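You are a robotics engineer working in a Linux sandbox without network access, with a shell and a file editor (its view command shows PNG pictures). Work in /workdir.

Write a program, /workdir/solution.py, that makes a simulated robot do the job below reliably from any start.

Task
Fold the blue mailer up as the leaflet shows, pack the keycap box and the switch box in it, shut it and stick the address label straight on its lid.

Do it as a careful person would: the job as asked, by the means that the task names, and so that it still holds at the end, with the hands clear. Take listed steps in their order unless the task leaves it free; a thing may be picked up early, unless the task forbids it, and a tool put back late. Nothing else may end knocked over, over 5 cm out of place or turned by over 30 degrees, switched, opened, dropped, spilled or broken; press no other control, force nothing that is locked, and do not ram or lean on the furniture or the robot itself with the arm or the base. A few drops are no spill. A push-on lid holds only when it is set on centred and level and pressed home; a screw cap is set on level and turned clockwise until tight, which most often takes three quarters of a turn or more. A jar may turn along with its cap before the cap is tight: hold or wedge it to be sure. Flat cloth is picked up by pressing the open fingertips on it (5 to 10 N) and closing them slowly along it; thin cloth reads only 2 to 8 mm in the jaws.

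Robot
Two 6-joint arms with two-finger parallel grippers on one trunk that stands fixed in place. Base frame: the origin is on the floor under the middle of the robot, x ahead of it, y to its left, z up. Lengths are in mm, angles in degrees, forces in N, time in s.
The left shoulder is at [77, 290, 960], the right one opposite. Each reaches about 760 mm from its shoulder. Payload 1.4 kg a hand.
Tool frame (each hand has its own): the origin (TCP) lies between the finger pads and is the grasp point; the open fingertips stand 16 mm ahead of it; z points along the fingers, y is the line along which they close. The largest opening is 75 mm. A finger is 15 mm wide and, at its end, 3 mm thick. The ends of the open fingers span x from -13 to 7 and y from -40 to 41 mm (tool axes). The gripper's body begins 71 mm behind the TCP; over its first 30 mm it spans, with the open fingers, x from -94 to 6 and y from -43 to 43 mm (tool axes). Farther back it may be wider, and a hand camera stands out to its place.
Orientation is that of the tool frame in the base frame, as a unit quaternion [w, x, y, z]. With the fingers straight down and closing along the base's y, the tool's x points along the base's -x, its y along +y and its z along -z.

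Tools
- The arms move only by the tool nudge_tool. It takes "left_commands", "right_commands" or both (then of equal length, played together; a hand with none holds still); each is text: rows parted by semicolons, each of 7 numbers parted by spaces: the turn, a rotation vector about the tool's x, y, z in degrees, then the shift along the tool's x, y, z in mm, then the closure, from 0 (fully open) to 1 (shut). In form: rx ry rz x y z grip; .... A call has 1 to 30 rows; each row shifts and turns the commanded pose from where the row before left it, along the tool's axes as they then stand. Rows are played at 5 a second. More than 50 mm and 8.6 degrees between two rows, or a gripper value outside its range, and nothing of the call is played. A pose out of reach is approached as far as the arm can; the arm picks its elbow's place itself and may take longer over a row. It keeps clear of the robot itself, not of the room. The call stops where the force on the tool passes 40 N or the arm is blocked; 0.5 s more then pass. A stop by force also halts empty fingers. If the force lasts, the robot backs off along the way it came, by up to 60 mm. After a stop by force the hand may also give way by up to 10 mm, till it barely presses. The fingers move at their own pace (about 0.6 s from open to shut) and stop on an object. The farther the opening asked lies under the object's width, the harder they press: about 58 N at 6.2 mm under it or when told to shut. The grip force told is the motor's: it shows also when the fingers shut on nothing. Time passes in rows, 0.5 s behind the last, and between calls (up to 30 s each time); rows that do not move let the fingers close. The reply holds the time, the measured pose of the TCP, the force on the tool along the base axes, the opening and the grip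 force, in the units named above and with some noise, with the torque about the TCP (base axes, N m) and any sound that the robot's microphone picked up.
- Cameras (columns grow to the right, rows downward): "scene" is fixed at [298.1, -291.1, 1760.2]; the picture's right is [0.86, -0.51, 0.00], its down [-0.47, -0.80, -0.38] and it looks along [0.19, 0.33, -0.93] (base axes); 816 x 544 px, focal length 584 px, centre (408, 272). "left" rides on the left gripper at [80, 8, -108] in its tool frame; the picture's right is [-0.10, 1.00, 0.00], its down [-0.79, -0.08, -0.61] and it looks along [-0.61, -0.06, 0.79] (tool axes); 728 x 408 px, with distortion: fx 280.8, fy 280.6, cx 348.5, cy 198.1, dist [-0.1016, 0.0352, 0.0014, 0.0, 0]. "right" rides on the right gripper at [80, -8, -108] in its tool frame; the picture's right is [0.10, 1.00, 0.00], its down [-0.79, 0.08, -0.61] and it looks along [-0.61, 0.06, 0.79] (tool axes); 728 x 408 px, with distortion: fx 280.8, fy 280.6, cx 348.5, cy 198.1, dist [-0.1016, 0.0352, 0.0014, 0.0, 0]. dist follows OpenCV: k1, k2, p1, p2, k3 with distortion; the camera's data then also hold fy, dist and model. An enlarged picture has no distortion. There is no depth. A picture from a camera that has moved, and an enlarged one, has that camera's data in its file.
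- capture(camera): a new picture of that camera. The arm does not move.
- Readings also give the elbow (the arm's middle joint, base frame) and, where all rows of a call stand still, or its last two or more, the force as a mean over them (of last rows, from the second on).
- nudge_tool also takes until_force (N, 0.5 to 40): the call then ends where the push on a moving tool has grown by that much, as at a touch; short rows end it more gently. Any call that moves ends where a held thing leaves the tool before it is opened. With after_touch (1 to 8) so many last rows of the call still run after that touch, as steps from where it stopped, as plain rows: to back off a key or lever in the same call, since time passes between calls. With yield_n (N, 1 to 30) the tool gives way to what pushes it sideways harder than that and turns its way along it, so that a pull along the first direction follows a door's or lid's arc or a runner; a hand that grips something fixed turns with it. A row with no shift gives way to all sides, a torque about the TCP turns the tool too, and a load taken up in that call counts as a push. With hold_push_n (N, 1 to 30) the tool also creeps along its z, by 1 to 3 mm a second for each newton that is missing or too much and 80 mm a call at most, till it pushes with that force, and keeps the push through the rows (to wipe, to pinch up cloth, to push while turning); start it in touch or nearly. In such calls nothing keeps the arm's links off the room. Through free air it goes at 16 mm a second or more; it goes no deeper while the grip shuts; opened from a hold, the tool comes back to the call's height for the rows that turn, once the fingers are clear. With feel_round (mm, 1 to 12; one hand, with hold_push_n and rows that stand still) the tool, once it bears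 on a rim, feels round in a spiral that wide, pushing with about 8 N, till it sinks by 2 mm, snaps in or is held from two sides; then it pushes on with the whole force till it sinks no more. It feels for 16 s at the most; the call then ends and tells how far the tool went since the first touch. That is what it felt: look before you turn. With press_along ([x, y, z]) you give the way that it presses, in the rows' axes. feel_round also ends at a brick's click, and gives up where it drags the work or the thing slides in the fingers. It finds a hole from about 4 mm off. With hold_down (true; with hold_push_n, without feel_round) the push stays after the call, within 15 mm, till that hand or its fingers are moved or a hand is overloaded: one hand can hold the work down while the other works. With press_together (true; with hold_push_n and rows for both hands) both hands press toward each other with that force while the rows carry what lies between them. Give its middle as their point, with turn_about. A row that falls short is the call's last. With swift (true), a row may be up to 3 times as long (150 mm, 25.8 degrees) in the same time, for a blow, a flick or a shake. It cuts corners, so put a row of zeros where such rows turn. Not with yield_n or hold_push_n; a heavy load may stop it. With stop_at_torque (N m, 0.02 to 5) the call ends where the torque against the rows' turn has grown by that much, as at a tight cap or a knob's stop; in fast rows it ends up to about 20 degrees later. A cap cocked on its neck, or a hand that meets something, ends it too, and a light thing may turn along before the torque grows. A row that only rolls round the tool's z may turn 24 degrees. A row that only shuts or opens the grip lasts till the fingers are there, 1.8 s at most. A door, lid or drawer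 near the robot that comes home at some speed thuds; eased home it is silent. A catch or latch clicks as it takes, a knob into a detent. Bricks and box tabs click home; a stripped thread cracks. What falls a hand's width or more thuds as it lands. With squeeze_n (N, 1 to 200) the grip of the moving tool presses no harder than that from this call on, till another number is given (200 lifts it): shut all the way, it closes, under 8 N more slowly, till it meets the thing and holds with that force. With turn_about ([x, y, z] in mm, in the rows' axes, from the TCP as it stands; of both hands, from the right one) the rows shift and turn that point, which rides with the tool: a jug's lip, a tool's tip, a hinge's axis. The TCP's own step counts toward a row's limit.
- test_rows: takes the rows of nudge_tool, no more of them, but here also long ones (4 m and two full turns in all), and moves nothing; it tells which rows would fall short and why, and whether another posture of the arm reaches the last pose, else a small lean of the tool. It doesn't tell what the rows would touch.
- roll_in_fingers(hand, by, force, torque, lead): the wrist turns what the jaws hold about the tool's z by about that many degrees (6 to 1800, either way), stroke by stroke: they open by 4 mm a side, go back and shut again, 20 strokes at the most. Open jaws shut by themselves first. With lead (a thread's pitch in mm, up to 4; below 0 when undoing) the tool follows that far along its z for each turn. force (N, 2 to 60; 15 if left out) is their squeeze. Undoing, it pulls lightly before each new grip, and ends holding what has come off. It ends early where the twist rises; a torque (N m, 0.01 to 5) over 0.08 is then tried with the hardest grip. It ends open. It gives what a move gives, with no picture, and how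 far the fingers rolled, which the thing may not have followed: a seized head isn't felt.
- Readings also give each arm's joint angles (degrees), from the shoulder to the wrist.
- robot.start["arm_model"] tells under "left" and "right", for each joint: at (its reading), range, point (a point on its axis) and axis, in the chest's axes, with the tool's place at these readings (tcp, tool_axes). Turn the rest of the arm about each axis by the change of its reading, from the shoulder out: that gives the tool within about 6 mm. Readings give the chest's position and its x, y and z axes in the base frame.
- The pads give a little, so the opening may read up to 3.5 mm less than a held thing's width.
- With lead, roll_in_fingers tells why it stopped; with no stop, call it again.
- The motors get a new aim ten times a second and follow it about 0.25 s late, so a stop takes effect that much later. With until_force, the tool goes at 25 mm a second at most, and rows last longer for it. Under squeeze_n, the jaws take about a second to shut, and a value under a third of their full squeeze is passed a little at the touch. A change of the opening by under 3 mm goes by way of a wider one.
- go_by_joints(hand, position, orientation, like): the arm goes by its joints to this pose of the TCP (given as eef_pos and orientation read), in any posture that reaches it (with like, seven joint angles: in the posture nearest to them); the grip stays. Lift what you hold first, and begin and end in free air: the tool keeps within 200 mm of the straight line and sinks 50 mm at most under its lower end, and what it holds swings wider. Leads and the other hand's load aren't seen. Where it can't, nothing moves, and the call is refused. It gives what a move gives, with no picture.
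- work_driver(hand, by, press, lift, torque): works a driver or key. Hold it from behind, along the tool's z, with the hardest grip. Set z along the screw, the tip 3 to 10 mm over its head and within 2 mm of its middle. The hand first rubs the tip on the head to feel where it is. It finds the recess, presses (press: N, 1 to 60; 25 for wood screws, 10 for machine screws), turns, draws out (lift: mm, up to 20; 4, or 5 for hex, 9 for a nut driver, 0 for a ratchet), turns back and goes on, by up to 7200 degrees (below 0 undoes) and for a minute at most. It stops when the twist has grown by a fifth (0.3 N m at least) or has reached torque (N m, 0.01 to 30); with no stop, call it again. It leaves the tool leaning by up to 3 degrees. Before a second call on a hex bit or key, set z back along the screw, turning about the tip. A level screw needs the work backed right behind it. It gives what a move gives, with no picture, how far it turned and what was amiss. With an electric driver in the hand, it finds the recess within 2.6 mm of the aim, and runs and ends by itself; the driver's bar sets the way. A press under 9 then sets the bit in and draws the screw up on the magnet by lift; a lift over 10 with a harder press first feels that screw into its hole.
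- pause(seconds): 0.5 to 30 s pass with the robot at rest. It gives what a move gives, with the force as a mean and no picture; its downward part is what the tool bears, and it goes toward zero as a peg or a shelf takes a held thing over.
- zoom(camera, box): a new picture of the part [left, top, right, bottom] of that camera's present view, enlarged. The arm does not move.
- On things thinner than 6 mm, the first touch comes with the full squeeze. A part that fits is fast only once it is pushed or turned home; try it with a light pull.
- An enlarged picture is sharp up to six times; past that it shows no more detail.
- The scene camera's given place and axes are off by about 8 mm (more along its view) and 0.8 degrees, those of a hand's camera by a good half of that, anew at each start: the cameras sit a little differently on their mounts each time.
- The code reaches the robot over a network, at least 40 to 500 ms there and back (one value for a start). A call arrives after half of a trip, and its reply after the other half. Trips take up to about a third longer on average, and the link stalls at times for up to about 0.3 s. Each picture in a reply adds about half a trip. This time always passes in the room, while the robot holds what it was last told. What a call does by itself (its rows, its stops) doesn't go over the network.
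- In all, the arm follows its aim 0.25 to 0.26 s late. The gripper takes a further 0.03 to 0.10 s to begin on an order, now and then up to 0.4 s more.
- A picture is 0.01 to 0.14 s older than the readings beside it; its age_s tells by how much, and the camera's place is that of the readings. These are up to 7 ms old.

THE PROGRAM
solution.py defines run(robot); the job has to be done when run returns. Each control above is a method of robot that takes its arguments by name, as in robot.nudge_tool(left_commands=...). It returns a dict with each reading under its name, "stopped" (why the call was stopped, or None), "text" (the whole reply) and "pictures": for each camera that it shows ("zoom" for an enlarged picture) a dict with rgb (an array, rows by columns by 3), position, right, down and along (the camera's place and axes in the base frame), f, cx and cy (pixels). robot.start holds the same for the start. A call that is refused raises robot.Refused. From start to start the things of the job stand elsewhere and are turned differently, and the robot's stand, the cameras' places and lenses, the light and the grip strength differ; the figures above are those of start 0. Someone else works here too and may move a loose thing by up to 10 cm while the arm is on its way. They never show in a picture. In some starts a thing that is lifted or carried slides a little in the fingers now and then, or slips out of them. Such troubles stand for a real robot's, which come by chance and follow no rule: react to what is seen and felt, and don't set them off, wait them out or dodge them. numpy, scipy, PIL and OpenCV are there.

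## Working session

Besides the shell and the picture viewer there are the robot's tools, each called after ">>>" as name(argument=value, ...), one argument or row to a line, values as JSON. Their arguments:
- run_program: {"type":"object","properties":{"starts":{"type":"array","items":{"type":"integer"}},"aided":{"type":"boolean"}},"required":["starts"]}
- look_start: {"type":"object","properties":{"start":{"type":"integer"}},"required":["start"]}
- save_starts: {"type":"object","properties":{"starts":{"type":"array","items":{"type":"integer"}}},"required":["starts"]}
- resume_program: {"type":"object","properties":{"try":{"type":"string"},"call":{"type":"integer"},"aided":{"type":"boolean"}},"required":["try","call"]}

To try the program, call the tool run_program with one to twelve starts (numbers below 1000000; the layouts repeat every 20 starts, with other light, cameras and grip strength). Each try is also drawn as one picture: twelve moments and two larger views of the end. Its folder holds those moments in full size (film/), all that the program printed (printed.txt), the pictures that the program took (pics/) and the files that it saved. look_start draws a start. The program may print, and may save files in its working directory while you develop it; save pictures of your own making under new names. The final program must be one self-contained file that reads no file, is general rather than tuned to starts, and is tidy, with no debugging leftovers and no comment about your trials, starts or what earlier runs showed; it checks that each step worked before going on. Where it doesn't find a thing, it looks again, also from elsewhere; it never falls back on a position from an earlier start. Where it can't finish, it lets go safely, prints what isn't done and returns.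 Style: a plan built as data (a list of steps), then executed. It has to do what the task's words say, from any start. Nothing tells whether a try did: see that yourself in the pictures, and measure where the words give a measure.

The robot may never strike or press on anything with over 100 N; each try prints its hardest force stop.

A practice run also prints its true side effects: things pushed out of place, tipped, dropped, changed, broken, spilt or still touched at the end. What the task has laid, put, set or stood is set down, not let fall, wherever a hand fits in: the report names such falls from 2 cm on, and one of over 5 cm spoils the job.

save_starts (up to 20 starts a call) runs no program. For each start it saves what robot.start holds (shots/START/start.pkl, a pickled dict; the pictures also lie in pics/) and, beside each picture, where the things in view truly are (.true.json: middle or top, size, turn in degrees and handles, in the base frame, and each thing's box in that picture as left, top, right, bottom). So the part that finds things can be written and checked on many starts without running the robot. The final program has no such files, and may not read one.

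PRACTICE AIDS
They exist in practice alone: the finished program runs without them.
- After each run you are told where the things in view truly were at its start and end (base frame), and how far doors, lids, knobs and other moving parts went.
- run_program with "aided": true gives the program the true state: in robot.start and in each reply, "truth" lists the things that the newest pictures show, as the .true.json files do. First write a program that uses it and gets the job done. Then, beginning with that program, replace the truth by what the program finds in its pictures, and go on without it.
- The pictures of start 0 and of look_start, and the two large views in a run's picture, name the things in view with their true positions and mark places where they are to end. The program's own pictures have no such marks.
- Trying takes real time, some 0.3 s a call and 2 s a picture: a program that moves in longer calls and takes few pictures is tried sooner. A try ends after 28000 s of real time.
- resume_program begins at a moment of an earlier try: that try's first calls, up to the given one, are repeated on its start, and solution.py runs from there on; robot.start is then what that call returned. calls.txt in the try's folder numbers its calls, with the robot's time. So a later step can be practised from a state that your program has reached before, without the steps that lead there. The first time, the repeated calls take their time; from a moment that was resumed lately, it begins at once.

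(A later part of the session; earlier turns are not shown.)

```bash
cd /workdir; python3 -c "
import json,pickle
T={}
for s in [7]:
    for c in ['scene','left','right']:
        for t in json.load(open(f'shots/{s}/pics/000_{c}.true.json'))['things']: T[t['name']]=t
for t in T.values(): print({k:v for k,v in t.items() if k!='box'})
for s in range(20):
    for c in ['scene','left','right']:
        L=json.load(open(f'shots/{s}/pics/000_{c}.true.json'))['things']
        for t in L: 
            if t['name'] not in T: print(s,c,len(L),{k:v for k,v in t.items() if k!='box'})
"
cat > solution.py <<'E'
def run(robot):
    for box in ([230,0,500,180],[232,10,362,97],[350,20,495,117],[232,85,362,172],[350,100,480,187],[200,155,500,375],[200,245,336,336],[320,260,456,351],[270,160,406,251],[400,180,536,280]):
        r=robot.zoom(camera='scene',box=box)
    print(r['text'], r.keys())
    print(r.get('truth'))
    import inspect
    print([m for m in dir(robot) if not m.startswith('_')])
E
```

```text
{'name': 'blue mailer', 'centre': [344.0, 116.0, 741.0], 'size': [160.0, 101.0, 3.0], 'yaw': -94.0, 'tilt': 0, 'foot_top_z': [740.0, 743.0]}
{'name': 'keycap box', 'centre': [550.0, 369.0, 748.0], 'size': [46.0, 86.0, 17.0], 'yaw': 58.0, 'tilt': 0, 'foot_top_z': [740.0, 757.0]}
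{'name': 'blue mailer inside', 'top': [348.0, 115.0, 743.0], 'size': [116.0, 74.0], 'yaw': -94.0}
{'name': 'switch box', 'centre': [297.0, -141.0, 748.0], 'size': [42.0, 76.0, 17.0], 'yaw': 44.0, 'tilt': 0, 'foot_top_z': [740.0, 757.0]}
{'name': 'address label', 'centre': [437.0, -98.0, 815.0], 'size': [56.0, 80.0, 0.0], 'yaw': -118.0, 'tilt': 0, 'foot_top_z': [815.0, 816.0]}
{'name': 'blue mailer left outer wall', 'centre': [351.0, 224.0, 741.0], 'moves': 'turns', 'axis': [1.0, -0.06, 0.0], 'pivot': [349.0, 196.0, 741.0], 'now': -0.0, 'shut_open': [90.0, 0.0]}
{'name': 'blue mailer left wall top', 'centre': [353.0, 256.0, 741.0], 'moves': 'turns', 'axis': [1.0, -0.06, 0.0], 'pivot': [353.0, 253.0, 741.0], 'now': -0.0, 'shut_open': [90.0, 0.0]}
{'name': 'blue mailer left front ear', 'centre': [273.0, 219.0, 741.0], 'handles': [[278.0, 235.0, 741.0]], 'moves': 'turns', 'axis': [1.0, -0.06, 0.0], 'pivot': [269.0, 197.0, 741.0], 'now': -0.0, 'shut_open': [90.0, 0.0]}
{'name': 'blue mailer left inner wall', 'centre': [355.0, 287.0, 741.0], 'handles': [[356.0, 308.0, 741.0]], 'moves': 'turns', 'axis': [1.0, -0.06, 0.0], 'pivot': [353.0, 259.0, 741.0], 'now': -0.0, 'shut_open': [90.0, 0.0]}
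{'name': 'blue mailer left back ear', 'centre': [428.0, 209.0, 741.0], 'handles': [[425.0, 226.0, 741.0]], 'moves': 'turns', 'axis': [1.0, -0.06, 0.0], 'pivot': [429.0, 187.0, 741.0], 'now': 0.0, 'shut_open': [90.0, 0.0]}
{'name': 'blue mailer front wall', 'centre': [266.0, 121.0, 741.0], 'moves': 'turns', 'axis': [0.06, 1.0, 0.0], 'pivot': [294.0, 119.0, 741.0], 'now': 0.0, 'shut_open': [90.0, 0.0]}
{'name': 'blue mailer back wall', 'centre': [423.0, 111.0, 741.0], 'moves': 'turns', 'axis': [-0.06, -1.0, 0.0], 'pivot': [395.0, 113.0, 741.0], 'now': -0.0, 'shut_open': [90.0, 0.0]}
{'name': 'blue mailer left lid wing', 'centre': [506.0, 195.0, 741.0], 'handles': [[517.0, 214.0, 741.0]], 'moves': 'turns', 'axis': [1.0, -0.06, 0.0], 'pivot': [503.0, 175.0, 741.0], 'now': 0.0, 'shut_open': [90.0, 0.0]}
{'name': 'processor', 'centre': [445.0, -465.0, 757.0], 'size': [38.0, 38.0, 6.0], 'yaw': -90.0, 'tilt': 0, 'foot_top_z': [754.0, 760.0]}
{'name': 'blue mailer lid', 'centre': [500.0, 106.0, 741.0], 'moves': 'turns', 'axis': [-0.06, -1.0, 0.0], 'pivot': [451.0, 109.0, 741.0], 'now': -0.0, 'shut_open': [90.0, 0.0]}
{'name': 'chip heat sink', 'centre': [445.0, -395.0, 748.0], 'size': [28.0, 28.0, 17.0], 'yaw': -90.0, 'tilt': 0, 'foot_top_z': [740.0, 757.0]}
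0 scene 16 {'name': 'blue mailer right front ear', 'centre': [323.0, 38.0, 741.0], 'handles': [[317.0, 22.0, 741.0]], 'moves': 'turns', 'axis': [-0.84, 0.54, 0.0], 'pivot': [333.0, 57.0, 741.0], 'now': -0.0, 'shut_open': [90.0, 0.0]}
0 scene 16 {'name': 'blue mailer right outer wall', 'centre': [383.0, -13.0, 741.0], 'moves': 'turns', 'axis': [-0.84, 0.54, 0.0], 'pivot': [399.0, 12.0, 741.0], 'now': -0.0, 'shut_open': [90.0, 0.0]}
0 scene 16 {'name': 'blue mailer right wall top', 'centre': [366.0, -39.0, 741.0], 'moves': 'turns', 'axis': [-0.84, 0.54, 0.0], 'pivot': [368.0, -36.0, 741.0], 'now': -0.0, 'shut_open': [90.0, 0.0]}
0 scene 16 {'name': 'blue mailer right inner wall', 'centre': [349.0, -66.0, 741.0], 'handles': [[339.0, -83.0, 741.0]], 'moves': 'turns', 'axis': [-0.84, 0.54, 0.0], 'pivot': [364.0, -42.0, 741.0], 'now': -0.0, 'shut_open': [90.0, 0.0]}
0 scene 16 {'name': 'blue mailer right back ear', 'centre': [454.0, -46.0, 741.0], 'handles': [[442.0, -58.0, 741.0]], 'moves': 'turns', 'axis': [-0.84, 0.54, 0.0], 'pivot': [468.0, -28.0, 741.0], 'now': 0.0, 'shut_open': [90.0, 0.0]}
0 left 16 {'name': 'blue mailer right front ear', 'centre': [323.0, 38.0, 741.0], 'handles': [[317.0, 22.0, 741.0]], 'moves': 'turns', 'axis': [-0.84, 0.54, 0.0], 'pivot': [333.0, 57.0, 741.0], 'now': -0.0, 'shut_open': [90.0, 0.0]}
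0 left 16 {'name': 'blue mailer right outer wall', 'centre': [383.0, -13.0, 741.0], 'moves': 'turns', 'axis': [-0.84, 0.54, 0.0], 'pivot': [399.0, 12.0, 741.0], 'now': -0.0, 'shut_open': [90.0, 0.0]}
0 left 16 {'name': 'blue mailer right wall top', 'centre': [366.0, -39.0, 741.0], 'moves': 'turns', 'axis': [-0.84, 0.54, 0.0], 'pivot': [368.0, -36.0, 741.0], 'now': -0.0, 'shut_open': [90.0, 0.0]}
0 left 16 {'name': 'blue mailer right inner wall', 'centre': [349.0, -66.0, 741.0], 'handles': [[339.0, -83.0, 741.0]], 'moves': 'turns', 'axis': [-0.84, 0.54, 0.0], 'pivot': [364.0, -42.0, 741.0], 'now': -0.0, 'shut_open': [90.0, 0.0]}
0 left 16 {'name': 'blue mailer right back ear', 'centre': [454.0, -46.0, 741.0], 'handles': [[442.0, -58.0, 741.0]], 'moves': 'turns', 'axis': [-0.84, 0.54, 0.0], 'pivot': [468.0, -28.0, 741.0], 'now': 0.0, 'shut_open': [90.0, 0.0]}
0 right 16 {'name': 'blue mailer right front ear', 'centre': [323.0, 38.0, 741.0], 'handles': [[317.0, 22.0, 741.0]], 'moves': 'turns', 'axis': [-0.84, 0.54, 0.0], 'pivot': [333.0, 57.0, 741.0], 'now': -0.0, 'shut_open': [90.0, 0.0]}
0 right 16 {'name': 'blue mailer right outer wall', 'centre': [383.0, -13.0, 741.0], 'moves': 'turns', 'axis': [-0.84, 0.54, 0.0], 'pivot': [399.0, 12.0, 741.0], 'now': -0.0, 'shut_open': [90.0, 0.0]}
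0 right 16 {'name': 'blue mailer right wall top', 'centre': [366.0, -39.0, 741.0], 'moves': 'turns', 'axis': [-0.84, 0.54, 0.0], 'pivot': [368.0, -36.0, 741.0], 'now': -0.0, 'shut_open': [90.0, 0.0]}
0 right 16 {'name': 'blue mailer right inner wall', 'centre': [349.0, -66.0, 741.0], 'handles': [[339.0, -83.0, 741.0]], 'moves': 'turns', 'axis': [-0.84, 0.54, 0.0], 'pivot': [364.0, -42.0, 741.0], 'now': -0.0, 'shut_open': [90.0, 0.0]}
0 right 16 {'name': 'blue mailer right back ear', 'centre': [454.0, -46.0, 741.0], 'handles': [[442.0, -58.0, 741.0]], 'moves': 'turns', 'axis': [-0.84, 0.54, 0.0], 'pivot': [468.0, -28.0, 741.0], 'now': 0.0, 'shut_open': [90.0, 0.0]}
1 scene 16 {'name': 'blue mailer right inner wall', 'centre': [277.0, -53.0, 741.0], 'handles': [[274.0, -73.0, 741.0]], 'moves': 'turns', 'axis': [-0.99, 0.14, 0.0], 'pivot': [281.0, -26.0, 741.0], 'now': -0.0, 'shut_open': [90.0, 0.0]}
1 scene 16 {'name': 'blue mailer right wall top', 'centre': [281.0, -22.0, 741.0], 'moves': 'turns', 'axis': [-0.99, 0.14, 0.0], 'pivot': [282.0, -19.0, 741.0], 'now': -0.0, 'shut_open': [90.0, 0.0]}
1 scene 16 {'name': 'blue mailer right outer wall', 'centre': [285.0, 9.0, 741.0], 'moves': 'turns', 'axis': [-0.99, 0.14, 0.0], 'pivot': [289.0, 38.0, 741.0], 'now': -0.0, 'shut_open': [90.0, 0.0]}
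1 left 16 {'name': 'blue mailer right inner wall', 'centre': [277.0, -53.0, 741.0], 'handles': [[274.0, -73.0, 741.0]], 'moves': 'turns', 'axis': [-0.99, 0.14, 0.0], 'pivot': [281.0, -26.0, 741.0], 'now': -0.0, 'shut_open': [90.0, 0.0]}
1 left 16 {'name': 'blue mailer right wall top', 'centre': [281.0, -22.0, 741.0], 'moves': 'turns', 'axis': [-0.99, 0.14, 0.0], 'pivot': [282.0, -19.0, 741.0], 'now': -0.0, 'shut_open': [90.0, 0.0]}
1 left 16 {'name': 'blue mailer right outer wall', 'centre': [285.0, 9.0, 741.0], 'moves': 'turns', 'axis': [-0.99, 0.14, 0.0], 'pivot': [289.0, 38.0, 741.0], 'now': -0.0, 'shut_open': [90.0, 0.0]}
1 right 16 {'name': 'blue mailer right inner wall', 'centre': [277.0, -53.0, 741.0], 'handles': [[274.0, -73.0, 741.0]], 'moves': 'turns', 'axis': [-0.99, 0.14, 0.0], 'pivot': [281.0, -26.0, 741.0], 'now': -0.0, 'shut_open': [90.0, 0.0]}
1 right 16 {'name': 'blue mailer right wall top', 'centre': [281.0, -22.0, 741.0], 'moves': 'turns', 'axis': [-0.99, 0.14, 0.0], 'pivot': [282.0, -19.0, 741.0], 'now': -0.0, 'shut_open': [90.0, 0.0]}
1 right 16 {'name': 'blue mailer right outer wall', 'centre': [285.0, 9.0, 741.0], 'moves': 'turns', 'axis': [-0.99, 0.14, 0.0], 'pivot': [289.0, 38.0, 741.0], 'now': -0.0, 'shut_open': [90.0, 0.0]}
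2 scene 16 {'name': 'blue mailer right inner wall', 'centre': [271.0, -66.0, 741.0], 'handles': [[275.0, -86.0, 741.0]], 'moves': 'turns', 'axis': [-0.98, -0.19, 0.0], 'pivot': [266.0, -39.0, 741.0], 'now': -0.0, 'shut_open': [90.0, 0.0]}
2 scene 16 {'name': 'blue mailer right wall top', 'centre': [266.0, -35.0, 741.0], 'moves': 'turns', 'axis': [-0.98, -0.19, 0.0], 'pivot': [265.0, -32.0, 741.0], 'now': -0.0, 'shut_open': [90.0, 0.0]}
2 scene 16 {'name': 'label feeder', 'centre': [390.0, -152.0, 777.0], 'size': [120.0, 118.0, 75.0], 'yaw': -121.0, 'tilt': 0, 'foot_top_z': [740.0, 815.0]}
2 scene 16 {'name': 'blue mailer right outer wall', 'centre': [260.0, -4.0, 741.0], 'moves': 'turns', 'axis': [-0.98, -0.19, 0.0], 'pivot': [254.0, 24.0, 741.0], 'now': -0.0, 'shut_open': [90.0, 0.0]}
2 scene 16 {'name': 'blue mailer right front ear', 'centre': [182.0, -9.0, 741.0], 'handles': [[188.0, -24.0, 741.0]], 'moves': 'turns', 'axis': [-0.98, -0.19, 0.0], 'pivot': [175.0, 12.0, 741.0], 'now': -0.0, 'shut_open': [90.0, 0.0]}
2 scene 16 {'name': 'blue mailer right back ear', 'centre': [334.0, 20.0, 741.0], 'handles': [[333.0, 3.0, 741.0]], 'moves': 'turns', 'axis': [-0.98, -0.19, 0.0], 'pivot': [332.0, 42.0, 741.0], 'now': 0.0, 'shut_open': [90.0, 0.0]}
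2 left 16 {'name': 'blue mailer right inner wall', 'centre': [271.0, -66.0, 741.0], 'handles': [[275.0, -86.0, 741.0]], 'moves': 'turns', 'axis': [-0.98, -0.19, 0.0], 'pivot': [266.0, -39.0, 741.0], 'now': -0.0, 'shut_open': [90.0, 0.0]}
2 left 16 {'name': 'blue mailer right wall top', 'centre': [266.0, -35.0, 741.0], 'moves': 'turns', 'axis': [-0.98, -0.19, 0.0], 'pivot': [265.0, -32.0, 741.0], 'now': -0.0, 'shut_open': [90.0, 0.0]}
2 left 16 {'name': 'label feeder', 'centre': [390.0, -152.0, 777.0], 'size': [120.0, 118.0, 75.0], 'yaw': -121.0, 'tilt': 0, 'foot_top_z': [740.0, 815.0]}
2 left 16 {'name': 'blue mailer right outer wall', 'centre': [260.0, -4.0, 741.0], 'moves': 'turns', 'axis': [-0.98, -0.19, 0.0], 'pivot': [254.0, 24.0, 741.0], 'now': -0.0, 'shut_open': [90.0, 0.0]}
2 left 16 {'name': 'blue mailer right front ear', 'centre': [182.0, -9.0, 741.0], 'handles': [[188.0, -24.0, 741.0]], 'moves': 'turns', 'axis': [-0.98, -0.19, 0.0], 'pivot': [175.0, 12.0, 741.0], 'now': -0.0, 'shut_open': [90.0, 0.0]}
2 left 16 {'name': 'blue mailer right back ear', 'centre': [334.0, 20.0, 741.0], 'handles': [[333.0, 3.0, 741.0]], 'moves': 'turns', 'axis': [-0.98, -0.19, 0.0], 'pivot': [332.0, 42.0, 741.0], 'now': 0.0, 'shut_open': [90.0, 0.0]}
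2 right 16 {'name': 'blue mailer right inner wall', 'centre': [271.0, -66.0, 741.0], 'handles': [[275.0, -86.0, 741.0]], 'moves': 'turns', 'axis': [-0.98, -0.19, 0.0], 'pivot': [266.0, -39.0, 741.0], 'now': -0.0, 'shut_open': [90.0, 0.0]}
2 right 16 {'name': 'blue mailer right wall top', 'centre': [266.0, -35.0, 741.0], 'moves': 'turns', 'axis': [-0.98, -0.19, 0.0], 'pivot': [265.0, -32.0, 741.0], 'now': -0.0, 'shut_open': [90.0, 0.0]}
2 right 16 {'name': 'label feeder', 'centre': [390.0, -152.0, 777.0], 'size': [120.0, 118.0, 75.0], 'yaw': -121.0, 'tilt': 0, 'foot_top_z': [740.0, 815.0]}
2 right 16 {'name': 'blue mailer right outer wall', 'centre': [260.0, -4.0, 741.0], 'moves': 'turns', 'axis': [-0.98, -0.19, 0.0], 'pivot': [254.0, 24.0, 741.0], 'now': -0.0, 'shut_open': [90.0, 0.0]}
2 right 16 {'name': 'blue mailer right front ear', 'centre': [182.0, -9.0, 741.0], 'handles': [[188.0, -24.0, 741.0]], 'moves': 'turns', 'axis': [-0.98, -0.19, 0.0], 'pivot': [175.0, 12.0, 741.0], 'now': -0.0, 'shut_open': [90.0, 0.0]}
2 right 16 {'name': 'blue mailer right back ear', 'centre': [334.0, 20.0, 741.0], 'handles': [[333.0, 3.0, 741.0]], 'moves': 'turns', 'axis': [-0.98, -0.19, 0.0], 'pivot': [332.0, 42.0, 741.0], 'now': 0.0, 'shut_open': [90.0, 0.0]}
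3 scene 16 {'name': 'blue mailer right front ear', 'centre': [365.0, -20.0, 742.0], 'handles': [[375.0, -33.0, 742.0]], 'moves': 'turns', 'axis': [-0.9, -0.44, 0.0], 'pivot': [353.0, -1.0, 742.0], 'now': -0.0, 'shut_open': [90.0, 0.0]}
3 scene 16 {'name': 'blue mailer right inner wall', 'centre': [467.0, -52.0, 742.0], 'handles': [[476.0, -70.0, 742.0]], 'moves': 'turns', 'axis': [-0.9, -0.44, 0.0], 'pivot': [454.0, -27.0, 742.0], 'now': -0.0, 'shut_open': [90.0, 0.0]}
3 scene 16 {'name': 'blue mailer right wall top', 'centre': [453.0, -24.0, 742.0], 'moves': 'turns', 'axis': [-0.9, -0.44, 0.0], 'pivot': [451.0, -20.0, 742.0], 'now': -0.0, 'shut_open': [90.0, 0.0]}
3 left 16 {'name': 'blue mailer right front ear', 'centre': [365.0, -20.0, 742.0], 'handles': [[375.0, -33.0, 742.0]], 'moves': 'turns', 'axis': [-0.9, -0.44, 0.0], 'pivot': [353.0, -1.0, 742.0], 'now': -0.0, 'shut_open': [90.0, 0.0]}
3 left 16 {'name': 'blue mailer right inner wall', 'centre': [467.0, -52.0, 742.0], 'handles': [[476.0, -70.0, 742.0]], 'moves': 'turns', 'axis': [-0.9, -0.44, 0.0], 'pivot': [454.0, -27.0, 742.0], 'now': -0.0, 'shut_open': [90.0, 0.0]}
3 left 16 {'name': 'blue mailer right wall top', 'centre': [453.0, -24.0, 742.0], 'moves': 'turns', 'axis': [-0.9, -0.44, 0.0], 'pivot': [451.0, -20.0, 742.0], 'now': -0.0, 'shut_open': [90.0, 0.0]}
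3 right 16 {'name': 'blue mailer right front ear', 'centre': [365.0, -20.0, 742.0], 'handles': [[375.0, -33.0, 742.0]], 'moves': 'turns', 'axis': [-0.9, -0.44, 0.0], 'pivot': [353.0, -1.0, 742.0], 'now': -0.0, 'shut_open': [90.0, 0.0]}
3 right 16 {'name': 'blue mailer right inner wall', 'centre': [467.0, -52.0, 742.0], 'handles': [[476.0, -70.0, 742.0]], 'moves': 'turns', 'axis': [-0.9, -0.44, 0.0], 'pivot': [454.0, -27.0, 742.0], 'now': -0.0, 'shut_open': [90.0, 0.0]}
3 right 16 {'name': 'blue mailer right wall top', 'centre': [453.0, -24.0, 742.0], 'moves': 'turns', 'axis': [-0.9, -0.44, 0.0], 'pivot': [451.0, -20.0, 742.0], 'now': -0.0, 'shut_open': [90.0, 0.0]}
4 scene 16 {'name': 'blue mailer right front ear', 'centre': [310.0, -168.0, 741.0], 'handles': [[321.0, -180.0, 741.0]], 'moves': 'turns', 'axis': [-0.86, -0.52, 0.0], 'pivot': [297.0, -150.0, 741.0], 'now': -0.0, 'shut_open': [90.0, 0.0]}
4 scene 16 {'name': 'blue mailer right wall top', 'centre': [398.0, -164.0, 741.0], 'moves': 'turns', 'axis': [-0.86, -0.52, 0.0], 'pivot': [396.0, -161.0, 741.0], 'now': -0.0, 'shut_open': [90.0, 0.0]}
4 scene 16 {'name': 'blue mailer right inner wall', 'centre': [414.0, -190.0, 741.0], 'handles': [[424.0, -208.0, 741.0]], 'moves': 'turns', 'axis': [-0.86, -0.52, 0.0], 'pivot': [399.0, -166.0, 741.0], 'now': -0.0, 'shut_open': [90.0, 0.0]}
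4 scene 16 {'name': 'blue mailer right outer wall', 'centre': [381.0, -136.0, 741.0], 'moves': 'turns', 'axis': [-0.86, -0.52, 0.0], 'pivot': [367.0, -112.0, 741.0], 'now': -0.0, 'shut_open': [90.0, 0.0]}
4 left 16 {'name': 'blue mailer right front ear', 'centre': [310.0, -168.0, 741.0], 'handles': [[321.0, -180.0, 741.0]], 'moves': 'turns', 'axis': [-0.86, -0.52, 0.0], 'pivot': [297.0, -150.0, 741.0], 'now': -0.0, 'shut_open': [90.0, 0.0]}
4 left 16 {'name': 'blue mailer right wall top', 'centre': [398.0, -164.0, 741.0], 'moves': 'turns', 'axis': [-0.86, -0.52, 0.0], 'pivot': [396.0, -161.0, 741.0], 'now': -0.0, 'shut_open': [90.0, 0.0]}
< truncated lines 74-210 >
...ht wall top', 'centre': [257.0, -50.0, 741.0], 'moves': 'turns', 'axis': [-0.98, 0.18, 0.0], 'pivot': [257.0, -47.0, 741.0], 'now': -0.0, 'shut_open': [90.0, 0.0]}
14 right 16 {'name': 'blue mailer right back ear', 'centre': [340.0, -23.0, 741.0], 'handles': [[334.0, -38.0, 741.0]], 'moves': 'turns', 'axis': [-0.98, 0.18, 0.0], 'pivot': [347.0, -1.0, 741.0], 'now': 0.0, 'shut_open': [90.0, 0.0]}
15 scene 16 {'name': 'blue mailer right wall top', 'centre': [347.0, -110.0, 741.0], 'moves': 'turns', 'axis': [-0.93, -0.38, 0.0], 'pivot': [346.0, -107.0, 741.0], 'now': -0.0, 'shut_open': [90.0, 0.0]}
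15 scene 16 {'name': 'blue mailer right inner wall', 'centre': [359.0, -139.0, 741.0], 'handles': [[367.0, -157.0, 741.0]], 'moves': 'turns', 'axis': [-0.93, -0.38, 0.0], 'pivot': [348.0, -113.0, 741.0], 'now': -0.0, 'shut_open': [90.0, 0.0]}
15 scene 16 {'name': 'blue mailer right outer wall', 'centre': [335.0, -80.0, 741.0], 'moves': 'turns', 'axis': [-0.93, -0.38, 0.0], 'pivot': [324.0, -54.0, 741.0], 'now': -0.0, 'shut_open': [90.0, 0.0]}
15 scene 16 {'name': 'blue mailer right front ear', 'centre': [260.0, -100.0, 741.0], 'handles': [[269.0, -114.0, 741.0]], 'moves': 'turns', 'axis': [-0.93, -0.38, 0.0], 'pivot': [249.0, -81.0, 741.0], 'now': -0.0, 'shut_open': [90.0, 0.0]}
15 scene 16 {'name': 'blue mailer right back ear', 'centre': [403.0, -42.0, 741.0], 'handles': [[406.0, -58.0, 741.0]], 'moves': 'turns', 'axis': [-0.93, -0.38, 0.0], 'pivot': [397.0, -21.0, 741.0], 'now': 0.0, 'shut_open': [90.0, 0.0]}
15 left 16 {'name': 'blue mailer right wall top', 'centre': [347.0, -110.0, 741.0], 'moves': 'turns', 'axis': [-0.93, -0.38, 0.0], 'pivot': [346.0, -107.0, 741.0], 'now': -0.0, 'shut_open': [90.0, 0.0]}
15 left 16 {'name': 'blue mailer right inner wall', 'centre': [359.0, -139.0, 741.0], 'handles': [[367.0, -157.0, 741.0]], 'moves': 'turns', 'axis': [-0.93, -0.38, 0.0], 'pivot': [348.0, -113.0, 741.0], 'now': -0.0, 'shut_open': [90.0, 0.0]}
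15 left 16 {'name': 'blue mailer right outer wall', 'centre': [335.0, -80.0, 741.0], 'moves': 'turns', 'axis': [-0.93, -0.38, 0.0], 'pivot': [324.0, -54.0, 741.0], 'now': -0.0, 'shut_open': [90.0, 0.0]}
15 left 16 {'name': 'blue mailer right front ear', 'centre': [260.0, -100.0, 741.0], 'handles': [[269.0, -114.0, 741.0]], 'moves': 'turns', 'axis': [-0.93, -0.38, 0.0], 'pivot': [249.0, -81.0, 741.0], 'now': -0.0, 'shut_open': [90.0, 0.0]}
15 left 16 {'name': 'blue mailer right back ear', 'centre': [403.0, -42.0, 741.0], 'handles': [[406.0, -58.0, 741.0]], 'moves': 'turns', 'axis': [-0.93, -0.38, 0.0], 'pivot': [397.0, -21.0, 741.0], 'now': 0.0, 'shut_open': [90.0, 0.0]}
15 right 16 {'name': 'blue mailer right wall top', 'centre': [347.0, -110.0, 741.0], 'moves': 'turns', 'axis': [-0.93, -0.38, 0.0], 'pivot': [346.0, -107.0, 741.0], 'now': -0.0, 'shut_open': [90.0, 0.0]}
15 right 16 {'name': 'blue mailer right inner wall', 'centre': [359.0, -139.0, 741.0], 'handles': [[367.0, -157.0, 741.0]], 'moves': 'turns', 'axis': [-0.93, -0.38, 0.0], 'pivot': [348.0, -113.0, 741.0], 'now': -0.0, 'shut_open': [90.0, 0.0]}
15 right 16 {'name': 'blue mailer right outer wall', 'centre': [335.0, -80.0, 741.0], 'moves': 'turns', 'axis': [-0.93, -0.38, 0.0], 'pivot': [324.0, -54.0, 741.0], 'now': -0.0, 'shut_open': [90.0, 0.0]}
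15 right 16 {'name': 'blue mailer right front ear', 'centre': [260.0, -100.0, 741.0], 'handles': [[269.0, -114.0, 741.0]], 'moves': 'turns', 'axis': [-0.93, -0.38, 0.0], 'pivot': [249.0, -81.0, 741.0], 'now': -0.0, 'shut_open': [90.0, 0.0]}
15 right 16 {'name': 'blue mailer right back ear', 'centre': [403.0, -42.0, 741.0], 'handles': [[406.0, -58.0, 741.0]], 'moves': 'turns', 'axis': [-0.93, -0.38, 0.0], 'pivot': [397.0, -21.0, 741.0], 'now': 0.0, 'shut_open': [90.0, 0.0]}
16 scene 16 {'name': 'blue mailer right front ear', 'centre': [387.0, -105.0, 741.0], 'handles': [[398.0, -118.0, 741.0]], 'moves': 'turns', 'axis': [-0.89, -0.46, 0.0], 'pivot': [375.0, -87.0, 741.0], 'now': -0.0, 'shut_open': [90.0, 0.0]}
16 scene 16 {'name': 'blue mailer right outer wall', 'centre': [460.0, -78.0, 741.0], 'moves': 'turns', 'axis': [-0.89, -0.46, 0.0], 'pivot': [447.0, -53.0, 741.0], 'now': -0.0, 'shut_open': [90.0, 0.0]}
16 scene 16 {'name': 'blue mailer right wall top', 'centre': [475.0, -106.0, 741.0], 'moves': 'turns', 'axis': [-0.89, -0.46, 0.0], 'pivot': [473.0, -103.0, 741.0], 'now': -0.0, 'shut_open': [90.0, 0.0]}
16 left 16 {'name': 'blue mailer right front ear', 'centre': [387.0, -105.0, 741.0], 'handles': [[398.0, -118.0, 741.0]], 'moves': 'turns', 'axis': [-0.89, -0.46, 0.0], 'pivot': [375.0, -87.0, 741.0], 'now': -0.0, 'shut_open': [90.0, 0.0]}
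16 left 16 {'name': 'blue mailer right outer wall', 'centre': [460.0, -78.0, 741.0], 'moves': 'turns', 'axis': [-0.89, -0.46, 0.0], 'pivot': [447.0, -53.0, 741.0], 'now': -0.0, 'shut_open': [90.0, 0.0]}
16 left 16 {'name': 'blue mailer right wall top', 'centre': [475.0, -106.0, 741.0], 'moves': 'turns', 'axis': [-0.89, -0.46, 0.0], 'pivot': [473.0, -103.0, 741.0], 'now': -0.0, 'shut_open': [90.0, 0.0]}
16 right 16 {'name': 'blue mailer right front ear', 'centre': [387.0, -105.0, 741.0], 'handles': [[398.0, -118.0, 741.0]], 'moves': 'turns', 'axis': [-0.89, -0.46, 0.0], 'pivot': [375.0, -87.0, 741.0], 'now': -0.0, 'shut_open': [90.0, 0.0]}
16 right 16 {'name': 'blue mailer right outer wall', 'centre': [460.0, -78.0, 741.0], 'moves': 'turns', 'axis': [-0.89, -0.46, 0.0], 'pivot': [447.0, -53.0, 741.0], 'now': -0.0, 'shut_open': [90.0, 0.0]}
16 right 16 {'name': 'blue mailer right wall top', 'centre': [475.0, -106.0, 741.0], 'moves': 'turns', 'axis': [-0.89, -0.46, 0.0], 'pivot': [473.0, -103.0, 741.0], 'now': -0.0, 'shut_open': [90.0, 0.0]}
17 scene 16 {'name': 'blue mailer right inner wall', 'centre': [368.0, -197.0, 741.0], 'handles': [[366.0, -217.0, 741.0]], 'moves': 'turns', 'axis': [-0.99, 0.13, 0.0], 'pivot': [372.0, -170.0, 741.0], 'now': -0.0, 'shut_open': [90.0, 0.0]}
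17 scene 16 {'name': 'blue mailer right wall top', 'centre': [373.0, -166.0, 741.0], 'moves': 'turns', 'axis': [-0.99, 0.13, 0.0], 'pivot': [373.0, -163.0, 741.0], 'now': -0.0, 'shut_open': [90.0, 0.0]}
17 scene 16 {'name': 'blue mailer right outer wall', 'centre': [377.0, -135.0, 741.0], 'moves': 'turns', 'axis': [-0.99, 0.13, 0.0], 'pivot': [381.0, -106.0, 741.0], 'now': -0.0, 'shut_open': [90.0, 0.0]}
17 scene 16 {'name': 'blue mailer right front ear', 'centre': [301.0, -114.0, 741.0], 'handles': [[303.0, -131.0, 741.0]], 'moves': 'turns', 'axis': [-0.99, 0.13, 0.0], 'pivot': [302.0, -92.0, 741.0], 'now': -0.0, 'shut_open': [90.0, 0.0]}
17 scene 16 {'name': 'label feeder', 'centre': [506.0, -248.0, 777.0], 'size': [120.0, 118.0, 75.0], 'yaw': -75.0, 'tilt': 0, 'foot_top_z': [740.0, 815.0]}
17 scene 16 {'name': 'blue mailer right back ear', 'centre': [455.0, -135.0, 741.0], 'handles': [[449.0, -151.0, 741.0]], 'moves': 'turns', 'axis': [-0.99, 0.13, 0.0], 'pivot': [460.0, -114.0, 741.0], 'now': 0.0, 'shut_open': [90.0, 0.0]}
17 left 16 {'name': 'blue mailer right inner wall', 'centre': [368.0, -197.0, 741.0], 'handles': [[366.0, -217.0, 741.0]], 'moves': 'turns', 'axis': [-0.99, 0.13, 0.0], 'pivot': [372.0, -170.0, 741.0], 'now': -0.0, 'shut_open': [90.0, 0.0]}
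17 left 16 {'name': 'blue mailer right wall top', 'centre': [373.0, -166.0, 741.0], 'moves': 'turns', 'axis': [-0.99, 0.13, 0.0], 'pivot': [373.0, -163.0, 741.0], 'now': -0.0, 'shut_open': [90.0, 0.0]}
17 left 16 {'name': 'blue mailer right outer wall', 'centre': [377.0, -135.0, 741.0], 'moves': 'turns', 'axis': [-0.99, 0.13, 0.0], 'pivot': [381.0, -106.0, 741.0], 'now': -0.0, 'shut_open': [90.0, 0.0]}
17 left 16 {'name': 'blue mailer right front ear', 'centre': [301.0, -114.0, 741.0], 'handles': [[303.0, -131.0, 741.0]], 'moves': 'turns', 'axis': [-0.99, 0.13, 0.0], 'pivot': [302.0, -92.0, 741.0], 'now': -0.0, 'shut_open': [90.0, 0.0]}
17 left 16 {'name': 'label feeder', 'centre': [506.0, -248.0, 777.0], 'size': [120.0, 118.0, 75.0], 'yaw': -75.0, 'tilt': 0, 'foot_top_z': [740.0, 815.0]}
17 left 16 {'name': 'blue mailer right back ear', 'centre': [455.0, -135.0, 741.0], 'handles': [[449.0, -151.0, 741.0]], 'moves': 'turns', 'axis': [-0.99, 0.13, 0.0], 'pivot': [460.0, -114.0, 741.0], 'now': 0.0, 'shut_open': [90.0, 0.0]}
17 right 16 {'name': 'blue mailer right inner wall', 'centre': [368.0, -197.0, 741.0], 'handles': [[366.0, -217.0, 741.0]], 'moves': 'turns', 'axis': [-0.99, 0.13, 0.0], 'pivot': [372.0, -170.0, 741.0], 'now': -0.0, 'shut_open': [90.0, 0.0]}
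17 right 16 {'name': 'blue mailer right wall top', 'centre': [373.0, -166.0, 741.0], 'moves': 'turns', 'axis': [-0.99, 0.13, 0.0], 'pivot': [373.0, -163.0, 741.0], 'now': -0.0, 'shut_open': [90.0, 0.0]}
17 right 16 {'name': 'blue mailer right outer wall', 'centre': [377.0, -135.0, 741.0], 'moves': 'turns', 'axis': [-0.99, 0.13, 0.0], 'pivot': [381.0, -106.0, 741.0], 'now': -0.0, 'shut_open': [90.0, 0.0]}
17 right 16 {'name': 'blue mailer right front ear', 'centre': [301.0, -114.0, 741.0], 'handles': [[303.0, -131.0, 741.0]], 'moves': 'turns', 'axis': [-0.99, 0.13, 0.0], 'pivot': [302.0, -92.0, 741.0], 'now': -0.0, 'shut_open': [90.0, 0.0]}
17 right 16 {'name': 'label feeder', 'centre': [506.0, -248.0, 777.0], 'size': [120.0, 118.0, 75.0], 'yaw': -75.0, 'tilt': 0, 'foot_top_z': [740.0, 815.0]}
17 right 16 {'name': 'blue mailer right back ear', 'centre': [455.0, -135.0, 741.0], 'handles': [[449.0, -151.0, 741.0]], 'moves': 'turns', 'axis': [-0.99, 0.13, 0.0], 'pivot': [460.0, -114.0, 741.0], 'now': 0.0, 'shut_open': [90.0, 0.0]}
18 scene 16 {'name': 'blue mailer right front ear', 'centre': [280.0, -94.0, 741.0], 'handles': [[289.0, -108.0, 741.0]], 'moves': 'turns', 'axis': [-0.94, -0.33, 0.0], 'pivot': [271.0, -74.0, 741.0], 'now': -0.0, 'shut_open': [90.0, 0.0]}
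18 scene 16 {'name': 'blue mailer right wall top', 'centre': [367.0, -108.0, 741.0], 'moves': 'turns', 'axis': [-0.94, -0.33, 0.0], 'pivot': [366.0, -104.0, 741.0], 'now': -0.0, 'shut_open': [90.0, 0.0]}
18 scene 16 {'name': 'blue mailer right inner wall', 'centre': [378.0, -137.0, 741.0], 'handles': [[384.0, -156.0, 741.0]], 'moves': 'turns', 'axis': [-0.94, -0.33, 0.0], 'pivot': [368.0, -111.0, 741.0], 'now': -0.0, 'shut_open': [90.0, 0.0]}
18 scene 16 {'name': 'blue mailer right outer wall', 'centre': [357.0, -78.0, 741.0], 'moves': 'turns', 'axis': [-0.94, -0.33, 0.0], 'pivot': [347.0, -51.0, 741.0], 'now': -0.0, 'shut_open': [90.0, 0.0]}
18 left 16 {'name': 'blue mailer right front ear', 'centre': [280.0, -94.0, 741.0], 'handles': [[289.0, -108.0, 741.0]], 'moves': 'turns', 'axis': [-0.94, -0.33, 0.0], 'pivot': [271.0, -74.0, 741.0], 'now': -0.0, 'shut_open': [90.0, 0.0]}
18 left 16 {'name': 'blue mailer right wall top', 'centre': [367.0, -108.0, 741.0], 'moves': 'turns', 'axis': [-0.94, -0.33, 0.0], 'pivot': [366.0, -104.0, 741.0], 'now': -0.0, 'shut_open': [90.0, 0.0]}
18 left 16 {'name': 'blue mailer right inner wall', 'centre': [378.0, -137.0, 741.0], 'handles': [[384.0, -156.0, 741.0]], 'moves': 'turns', 'axis': [-0.94, -0.33, 0.0], 'pivot': [368.0, -111.0, 741.0], 'now': -0.0, 'shut_open': [90.0, 0.0]}
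18 left 16 {'name': 'blue mailer right outer wall', 'centre': [357.0, -78.0, 741.0], 'moves': 'turns', 'axis': [-0.94, -0.33, 0.0], 'pivot': [347.0, -51.0, 741.0], 'now': -0.0, 'shut_open': [90.0, 0.0]}
18 right 16 {'name': 'blue mailer right front ear', 'centre': [280.0, -94.0, 741.0], 'handles': [[289.0, -108.0, 741.0]], 'moves': 'turns', 'axis': [-0.94, -0.33, 0.0], 'pivot': [271.0, -74.0, 741.0], 'now': -0.0, 'shut_open': [90.0, 0.0]}
18 right 16 {'name': 'blue mailer right wall top', 'centre': [367.0, -108.0, 741.0], 'moves': 'turns', 'axis': [-0.94, -0.33, 0.0], 'pivot': [366.0, -104.0, 741.0], 'now': -0.0, 'shut_open': [90.0, 0.0]}
18 right 16 {'name': 'blue mailer right inner wall', 'centre': [378.0, -137.0, 741.0], 'handles': [[384.0, -156.0, 741.0]], 'moves': 'turns', 'axis': [-0.94, -0.33, 0.0], 'pivot': [368.0, -111.0, 741.0], 'now': -0.0, 'shut_open': [90.0, 0.0]}
18 right 16 {'name': 'blue mailer right outer wall', 'centre': [357.0, -78.0, 741.0], 'moves': 'turns', 'axis': [-0.94, -0.33, 0.0], 'pivot': [347.0, -51.0, 741.0], 'now': -0.0, 'shut_open': [90.0, 0.0]}
19 scene 16 {'name': 'blue mailer right front ear', 'centre': [259.0, -8.0, 741.0], 'handles': [[267.0, -23.0, 741.0]], 'moves': 'turns', 'axis': [-0.97, -0.22, 0.0], 'pivot': [252.0, 13.0, 741.0], 'now': -0.0, 'shut_open': [90.0, 0.0]}
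19 scene 16 {'name': 'blue mailer right wall top', 'centre': [344.0, -31.0, 741.0], 'moves': 'turns', 'axis': [-0.97, -0.22, 0.0], 'pivot': [344.0, -28.0, 741.0], 'now': -0.0, 'shut_open': [90.0, 0.0]}
19 scene 16 {'name': 'blue mailer right outer wall', 'centre': [337.0, 0.0, 741.0], 'moves': 'turns', 'axis': [-0.97, -0.22, 0.0], 'pivot': [331.0, 28.0, 741.0], 'now': -0.0, 'shut_open': [90.0, 0.0]}
19 scene 16 {'name': 'blue mailer right inner wall', 'centre': [351.0, -61.0, 741.0], 'handles': [[356.0, -81.0, 741.0]], 'moves': 'turns', 'axis': [-0.97, -0.22, 0.0], 'pivot': [345.0, -34.0, 741.0], 'now': -0.0, 'shut_open': [90.0, 0.0]}
19 left 16 {'name': 'blue mailer right front ear', 'centre': [259.0, -8.0, 741.0], 'handles': [[267.0, -23.0, 741.0]], 'moves': 'turns', 'axis': [-0.97, -0.22, 0.0], 'pivot': [252.0, 13.0, 741.0], 'now': -0.0, 'shut_open': [90.0, 0.0]}
19 left 16 {'name': 'blue mailer right wall top', 'centre': [344.0, -31.0, 741.0], 'moves': 'turns', 'axis': [-0.97, -0.22, 0.0], 'pivot': [344.0, -28.0, 741.0], 'now': -0.0, 'shut_open': [90.0, 0.0]}
19 left 16 {'name': 'blue mailer right outer wall', 'centre': [337.0, 0.0, 741.0], 'moves': 'turns', 'axis': [-0.97, -0.22, 0.0], 'pivot': [331.0, 28.0, 741.0], 'now': -0.0, 'shut_open': [90.0, 0.0]}
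19 left 16 {'name': 'blue mailer right inner wall', 'centre': [351.0, -61.0, 741.0], 'handles': [[356.0, -81.0, 741.0]], 'moves': 'turns', 'axis': [-0.97, -0.22, 0.0], 'pivot': [345.0, -34.0, 741.0], 'now': -0.0, 'shut_open': [90.0, 0.0]}
19 right 16 {'name': 'blue mailer right front ear', 'centre': [259.0, -8.0, 741.0], 'handles': [[267.0, -23.0, 741.0]], 'moves': 'turns', 'axis': [-0.97, -0.22, 0.0], 'pivot': [252.0, 13.0, 741.0], 'now': -0.0, 'shut_open': [90.0, 0.0]}
19 right 16 {'name': 'blue mailer right wall top', 'centre': [344.0, -31.0, 741.0], 'moves': 'turns', 'axis': [-0.97, -0.22, 0.0], 'pivot': [344.0, -28.0, 741.0], 'now': -0.0, 'shut_open': [90.0, 0.0]}
19 right 16 {'name': 'blue mailer right outer wall', 'centre': [337.0, 0.0, 741.0], 'moves': 'turns', 'axis': [-0.97, -0.22, 0.0], 'pivot': [331.0, 28.0, 741.0], 'now': -0.0, 'shut_open': [90.0, 0.0]}
19 right 16 {'name': 'blue mailer right inner wall', 'centre': [351.0, -61.0, 741.0], 'handles': [[356.0, -81.0, 741.0]], 'moves': 'turns', 'axis': [-0.97, -0.22, 0.0], 'pivot': [345.0, -34.0, 741.0], 'now': -0.0, 'shut_open': [90.0, 0.0]}
```

>>> run_program(
  starts=[7],
  aided=true,
)

```text
start 7: the program ran to its end; ended at 6 s after 10 calls; force stops 0; side effects: none; picture: runs/002_start7/film.png
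truly, at the start (base frame, mm): blue mailer middle [344.0, 116.0, 741.0], turned -94.0 degrees; keycap box middle [550.0, 369.0, 748.0], turned 58.0 degrees; blue mailer inside top [348.0, 115.0, 743.0], turned -94.0 degrees; switch box middle [297.0, -141.0, 748.0], turned 44.0 degrees; address label middle [437.0, -98.0, 815.0], turned -118.0 degrees; blue mailer left outer wall middle [351.0, 224.0, 741.0], turned to -0.0 degrees (shut 90.0, open 0.0); blue mailer left wall top middle [353.0, 256.0, 741.0], turned to -0.0 degrees (shut 90.0, open 0.0); blue mailer left front ear middle [273.0, 219.0, 741.0], turned to -0.0 degrees (shut 90.0, open 0.0); blue mailer left inner wall middle [355.0, 287.0, 741.0], turned to -0.0 degrees (shut 90.0, open 0.0); blue mailer left back ear middle [428.0, 209.0, 741.0], turned to 0.0 degrees (shut 90.0, open 0.0); blue mailer front wall middle [266.0, 121.0, 741.0], turned to 0.0 degrees (shut 90.0, open 0.0); blue mailer back wall middle [423.0, 111.0, 741.0], turned to -0.0 degrees (shut 90.0, open 0.0); blue mailer left lid wing middle [506.0, 195.0, 741.0], turned to 0.0 degrees (shut 90.0, open 0.0); processor middle [445.0, -465.0, 757.0], turned -90.0 degrees; blue mailer lid middle [500.0, 106.0, 741.0], turned to -0.0 degrees (shut 90.0, open 0.0); chip heat sink middle [445.0, -395.0, 748.0], turned -90.0 degrees
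truly, at the end (base frame, mm): blue mailer middle [344.0, 116.0, 741.0], turned -94.0 degrees; keycap box middle [550.0, 369.0, 748.0], turned 58.0 degrees; blue mailer inside top [348.0, 115.0, 743.0], turned -94.0 degrees; switch box middle [297.0, -141.0, 748.0], turned 44.0 degrees; address label middle [437.0, -98.0, 815.0], turned -118.0 degrees; blue mailer left outer wall middle [351.0, 224.0, 741.0], turned to -0.0 degrees (shut 90.0, open 0.0); blue mailer left wall top middle [353.0, 256.0, 741.0], turned to -0.0 degrees (shut 90.0, open 0.0); blue mailer left front ear middle [273.0, 219.0, 741.0], turned to -0.0 degrees (shut 90.0, open 0.0); blue mailer left inner wall middle [355.0, 287.0, 741.0], turned to -0.0 degrees (shut 90.0, open 0.0); blue mailer left back ear middle [428.0, 209.0, 741.0], turned to 0.0 degrees (shut 90.0, open 0.0); blue mailer front wall middle [266.0, 121.0, 741.0], turned to 0.0 degrees (shut 90.0, open 0.0); blue mailer back wall middle [423.0, 111.0, 741.0], turned to -0.0 degrees (shut 90.0, open 0.0); blue mailer left lid wing middle [506.0, 195.0, 741.0], turned to 0.0 degrees (shut 90.0, open 0.0); processor middle [445.0, -465.0, 757.0], turned -90.0 degrees; blue mailer lid middle [500.0, 106.0, 741.0], turned to -0.0 degrees (shut 90.0, open 0.0); chip heat sink middle [445.0, -395.0, 748.0], turned -90.0 degrees
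truly, parts that move: blue mailer left outer wall turns from 90 (shut) to 0 (open) degrees: -0 at the start, -0 to -0 on the way, -0 at the end; blue mailer left wall top turns from 90 (shut) to 0 (open) degrees: -0 at the start, -0 to -0 on the way, -0 at the end; blue mailer left front ear turns from 90 (shut) to 0 (open) degrees: -0 at the start, -0 to -0 on the way, -0 at the end; blue mailer left inner wall turns from 90 (shut) to 0 (open) degrees: -0 at the start, -0 to -0 on the way, -0 at the end; blue mailer left back ear turns from 90 (shut) to 0 (open) degrees: 0 at the start, 0 to 0 on the way, 0 at the end; blue mailer front wall turns from 90 (shut) to 0 (open) degrees: 0 at the start, 0 to 0 on the way, 0 at the end; blue mailer back wall turns from 90 (shut) to 0 (open) degrees: -0 at the start, -0 to -0 on the way, -0 at the end; blue mailer left lid wing turns from 90 (shut) to 0 (open) degrees: 0 at the start, 0 to 0 on the way, 0 at the end
'blue mailer inside', 'top': [348.0, 115.0, 743.0], 'size': [116.0, 74.0], 'yaw': -94.0}, {'name': 'switch box', 'centre': [297.0, -141.0, 748.0], 'size': [42.0, 76.0, 17.0], 'yaw': 44.0, 'tilt': 0, 'foot_top_z': [740.0, 757.0]}, {'name': 'address label', 'centre': [437.0, -98.0, 815.0], 'size': [56.0, 80.0, 0.0], 'yaw': -118.0, 'tilt': 0, 'foot_top_z': [815.0, 816.0]}, {'name': 'blue mailer left outer wall', 'centre': [351.0, 224.0, 741.0], 'moves': 'turns', 'axis': [1.0, -0.06, 0.0], 'pivot': [349.0, 196.0, 741.0], 'now': -0.0, 'shut_open': [90.0, 0.0]}, {'name': 'blue mailer left wall top', 'centre': [353.0, 256.0, 741.0], 'moves': 'turns', 'axis': [1.0, -0.06, 0.0], 'pivot': [353.0, 253.0, 741.0], 'now': -0.0, 'shut_open': [90.0, 0.0]}, {'name': 'blue mailer left front ear', 'centre': [273.0, 219.0, 741.0], 'handles':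 [[278.0, 235.0, 741.0]], 'moves': 'turns', 'axis': [1.0, -0.06, 0.0], 'pivot': [269.0, 197.0, 741.0], 'now': -0.0, 'shut_open': [90.0, 0.0]}, {'name': 'blue mailer left inner wall', 'centre': [355.0, 287.0, 741.0], 'handles': [[356.0, 308.0, 741.0]], 'moves': 'turns', 'axis': [1.0, -0.06, 0.0], 'pivot': [353.0, 259.0, 741.0], 'now': -0.0, 'shut_open': [90.0, 0.0]}, {'name': 'blue mailer left back ear', 'centre': [428.0, 209.0, 741.0], 'handles': [[425.0, 226.0, 741.0]], 'moves': 'turns', 'axis': [1.0, -0.06, 0.0], 'pivot': [429.0, 187.0, 741.0], 'now': 0.0, 'shut_open': [90.0, 0.0]}, {'name': 'blue mailer front wall', 'centre': [266.0, 121.0, 741.0], 'moves': 'turns', 'axis': [0.06, 1.0, 0.0], 'pivot': [294.0, 119.0, 741.0], 'now': 0.0, 'shut_open': [90.0, 0.0]}, {'name': 'blue mailer back wall', 'centre': [423.0, 111.0, 741.0], 'moves': 'turns', 'axis': [-0.06, -1.0, 0.0], 'pivot': [395.0, 113.0, 741.0], 'now': -0.0, 'shut_open': [90.0, 0.0]}, {'name': 'blue mailer left lid wing', 'centre': [506.0, 195.0, 741.0], 'handles': [[517.0, 214.0, 741.0]], 'moves': 'turns', 'axis': [1.0, -0.06, 0.0], 'pivot': [503.0, 175.0, 741.0], 'now': 0.0, 'shut_open': [90.0, 0.0]}, {'name': 'processor', 'centre': [445.0, -465.0, 757.0], 'size': [38.0, 38.0, 6.0], 'yaw': -90.0, 'tilt': 0, 'foot_top_z': [754.0, 760.0]}, {'name': 'blue mailer lid', 'centre': [500.0, 106.0, 741.0], 'moves': 'turns', 'axis': [-0.06, -1.0, 0.0], 'pivot': [451.0, 109.0, 741.0], 'now': -0.0, 'shut_open': [90.0, 0.0]}, {'name': 'chip heat sink', 'centre': [445.0, -395.0, 748.0], 'size': [28.0, 28.0, 17.0], 'yaw': -90.0, 'tilt': 0, 'foot_top_z': [740.0, 757.0]}]
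['Refused', 'start']
```

```bash
cd /workdir; ls runs/002_start7 runs/002_start7/pics runs/002_start7/film; cat runs/002_start7/calls.txt | head -5; cat runs/002_start7/pics/002*.json | head -c 600; python3 -c "
from PIL import Image
import glob
fs=sorted(glob.glob('runs/002_start7/pics/*zoom*.png'))
print([Image.open(f).size for f in fs])
W=Image.new('RGB',(1632,1200))
for i,f in enumerate(fs[1:5]): W.paste(Image.open(f),(816*(i%2),600*(i//2)))
W.save('tmp/a.png')
W=Image.new('RGB',(1632,1200))
for i,f in enumerate(fs[6:10]): W.paste(Image.open(f),(816*(i%2),600*(i//2)))
W.save('tmp/b.png')
"
```

```text
runs/002_start7:
calls.txt
film
film.png
pics
printed.txt
solution.py

runs/002_start7/film:
00_0s.png
01_0s.png
02_0s.png
03_5s.png
04_5s.png
05_5s.png
06_5s.png
07_5s.png
08_5s.png
09_6s.png
10_6s.png
11_6s.png

runs/002_start7/pics:
000_left.json
000_left.png
000_right.json
000_right.png
000_scene.json
000_scene.png
001_zoom.json
001_zoom.png
002_zoom.json
002_zoom.png
003_zoom.json
003_zoom.png
004_zoom.json
004_zoom.png
005_zoom.json
005_zoom.png
006_zoom.json
006_zoom.png
007_zoom.json
007_zoom.png
008_zoom.json
008_zoom.png
009_zoom.json
009_zoom.png
010_zoom.json
010_zoom.png
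1 0.2 s zoom
2 0.8 s zoom
3 1.3 s zoom
4 2.0 s zoom
5 2.5 s zoom
{"position": [90.8, -64.5, 1783.0], "right": [0.0693, -0.9976, 0.0], "down": [-0.9554, -0.0663, -0.2876], "along": [0.2869, 0.0199, -0.9577], "f": 3870.4, "cx": 1102.1, "cy": 1638.3, "age_s": 0.064}[(816, 544), (816, 544), (816, 544), (816, 544), (816, 544), (816, 544), (816, 544), (816, 544), (816, 544), (816, 544)]
```

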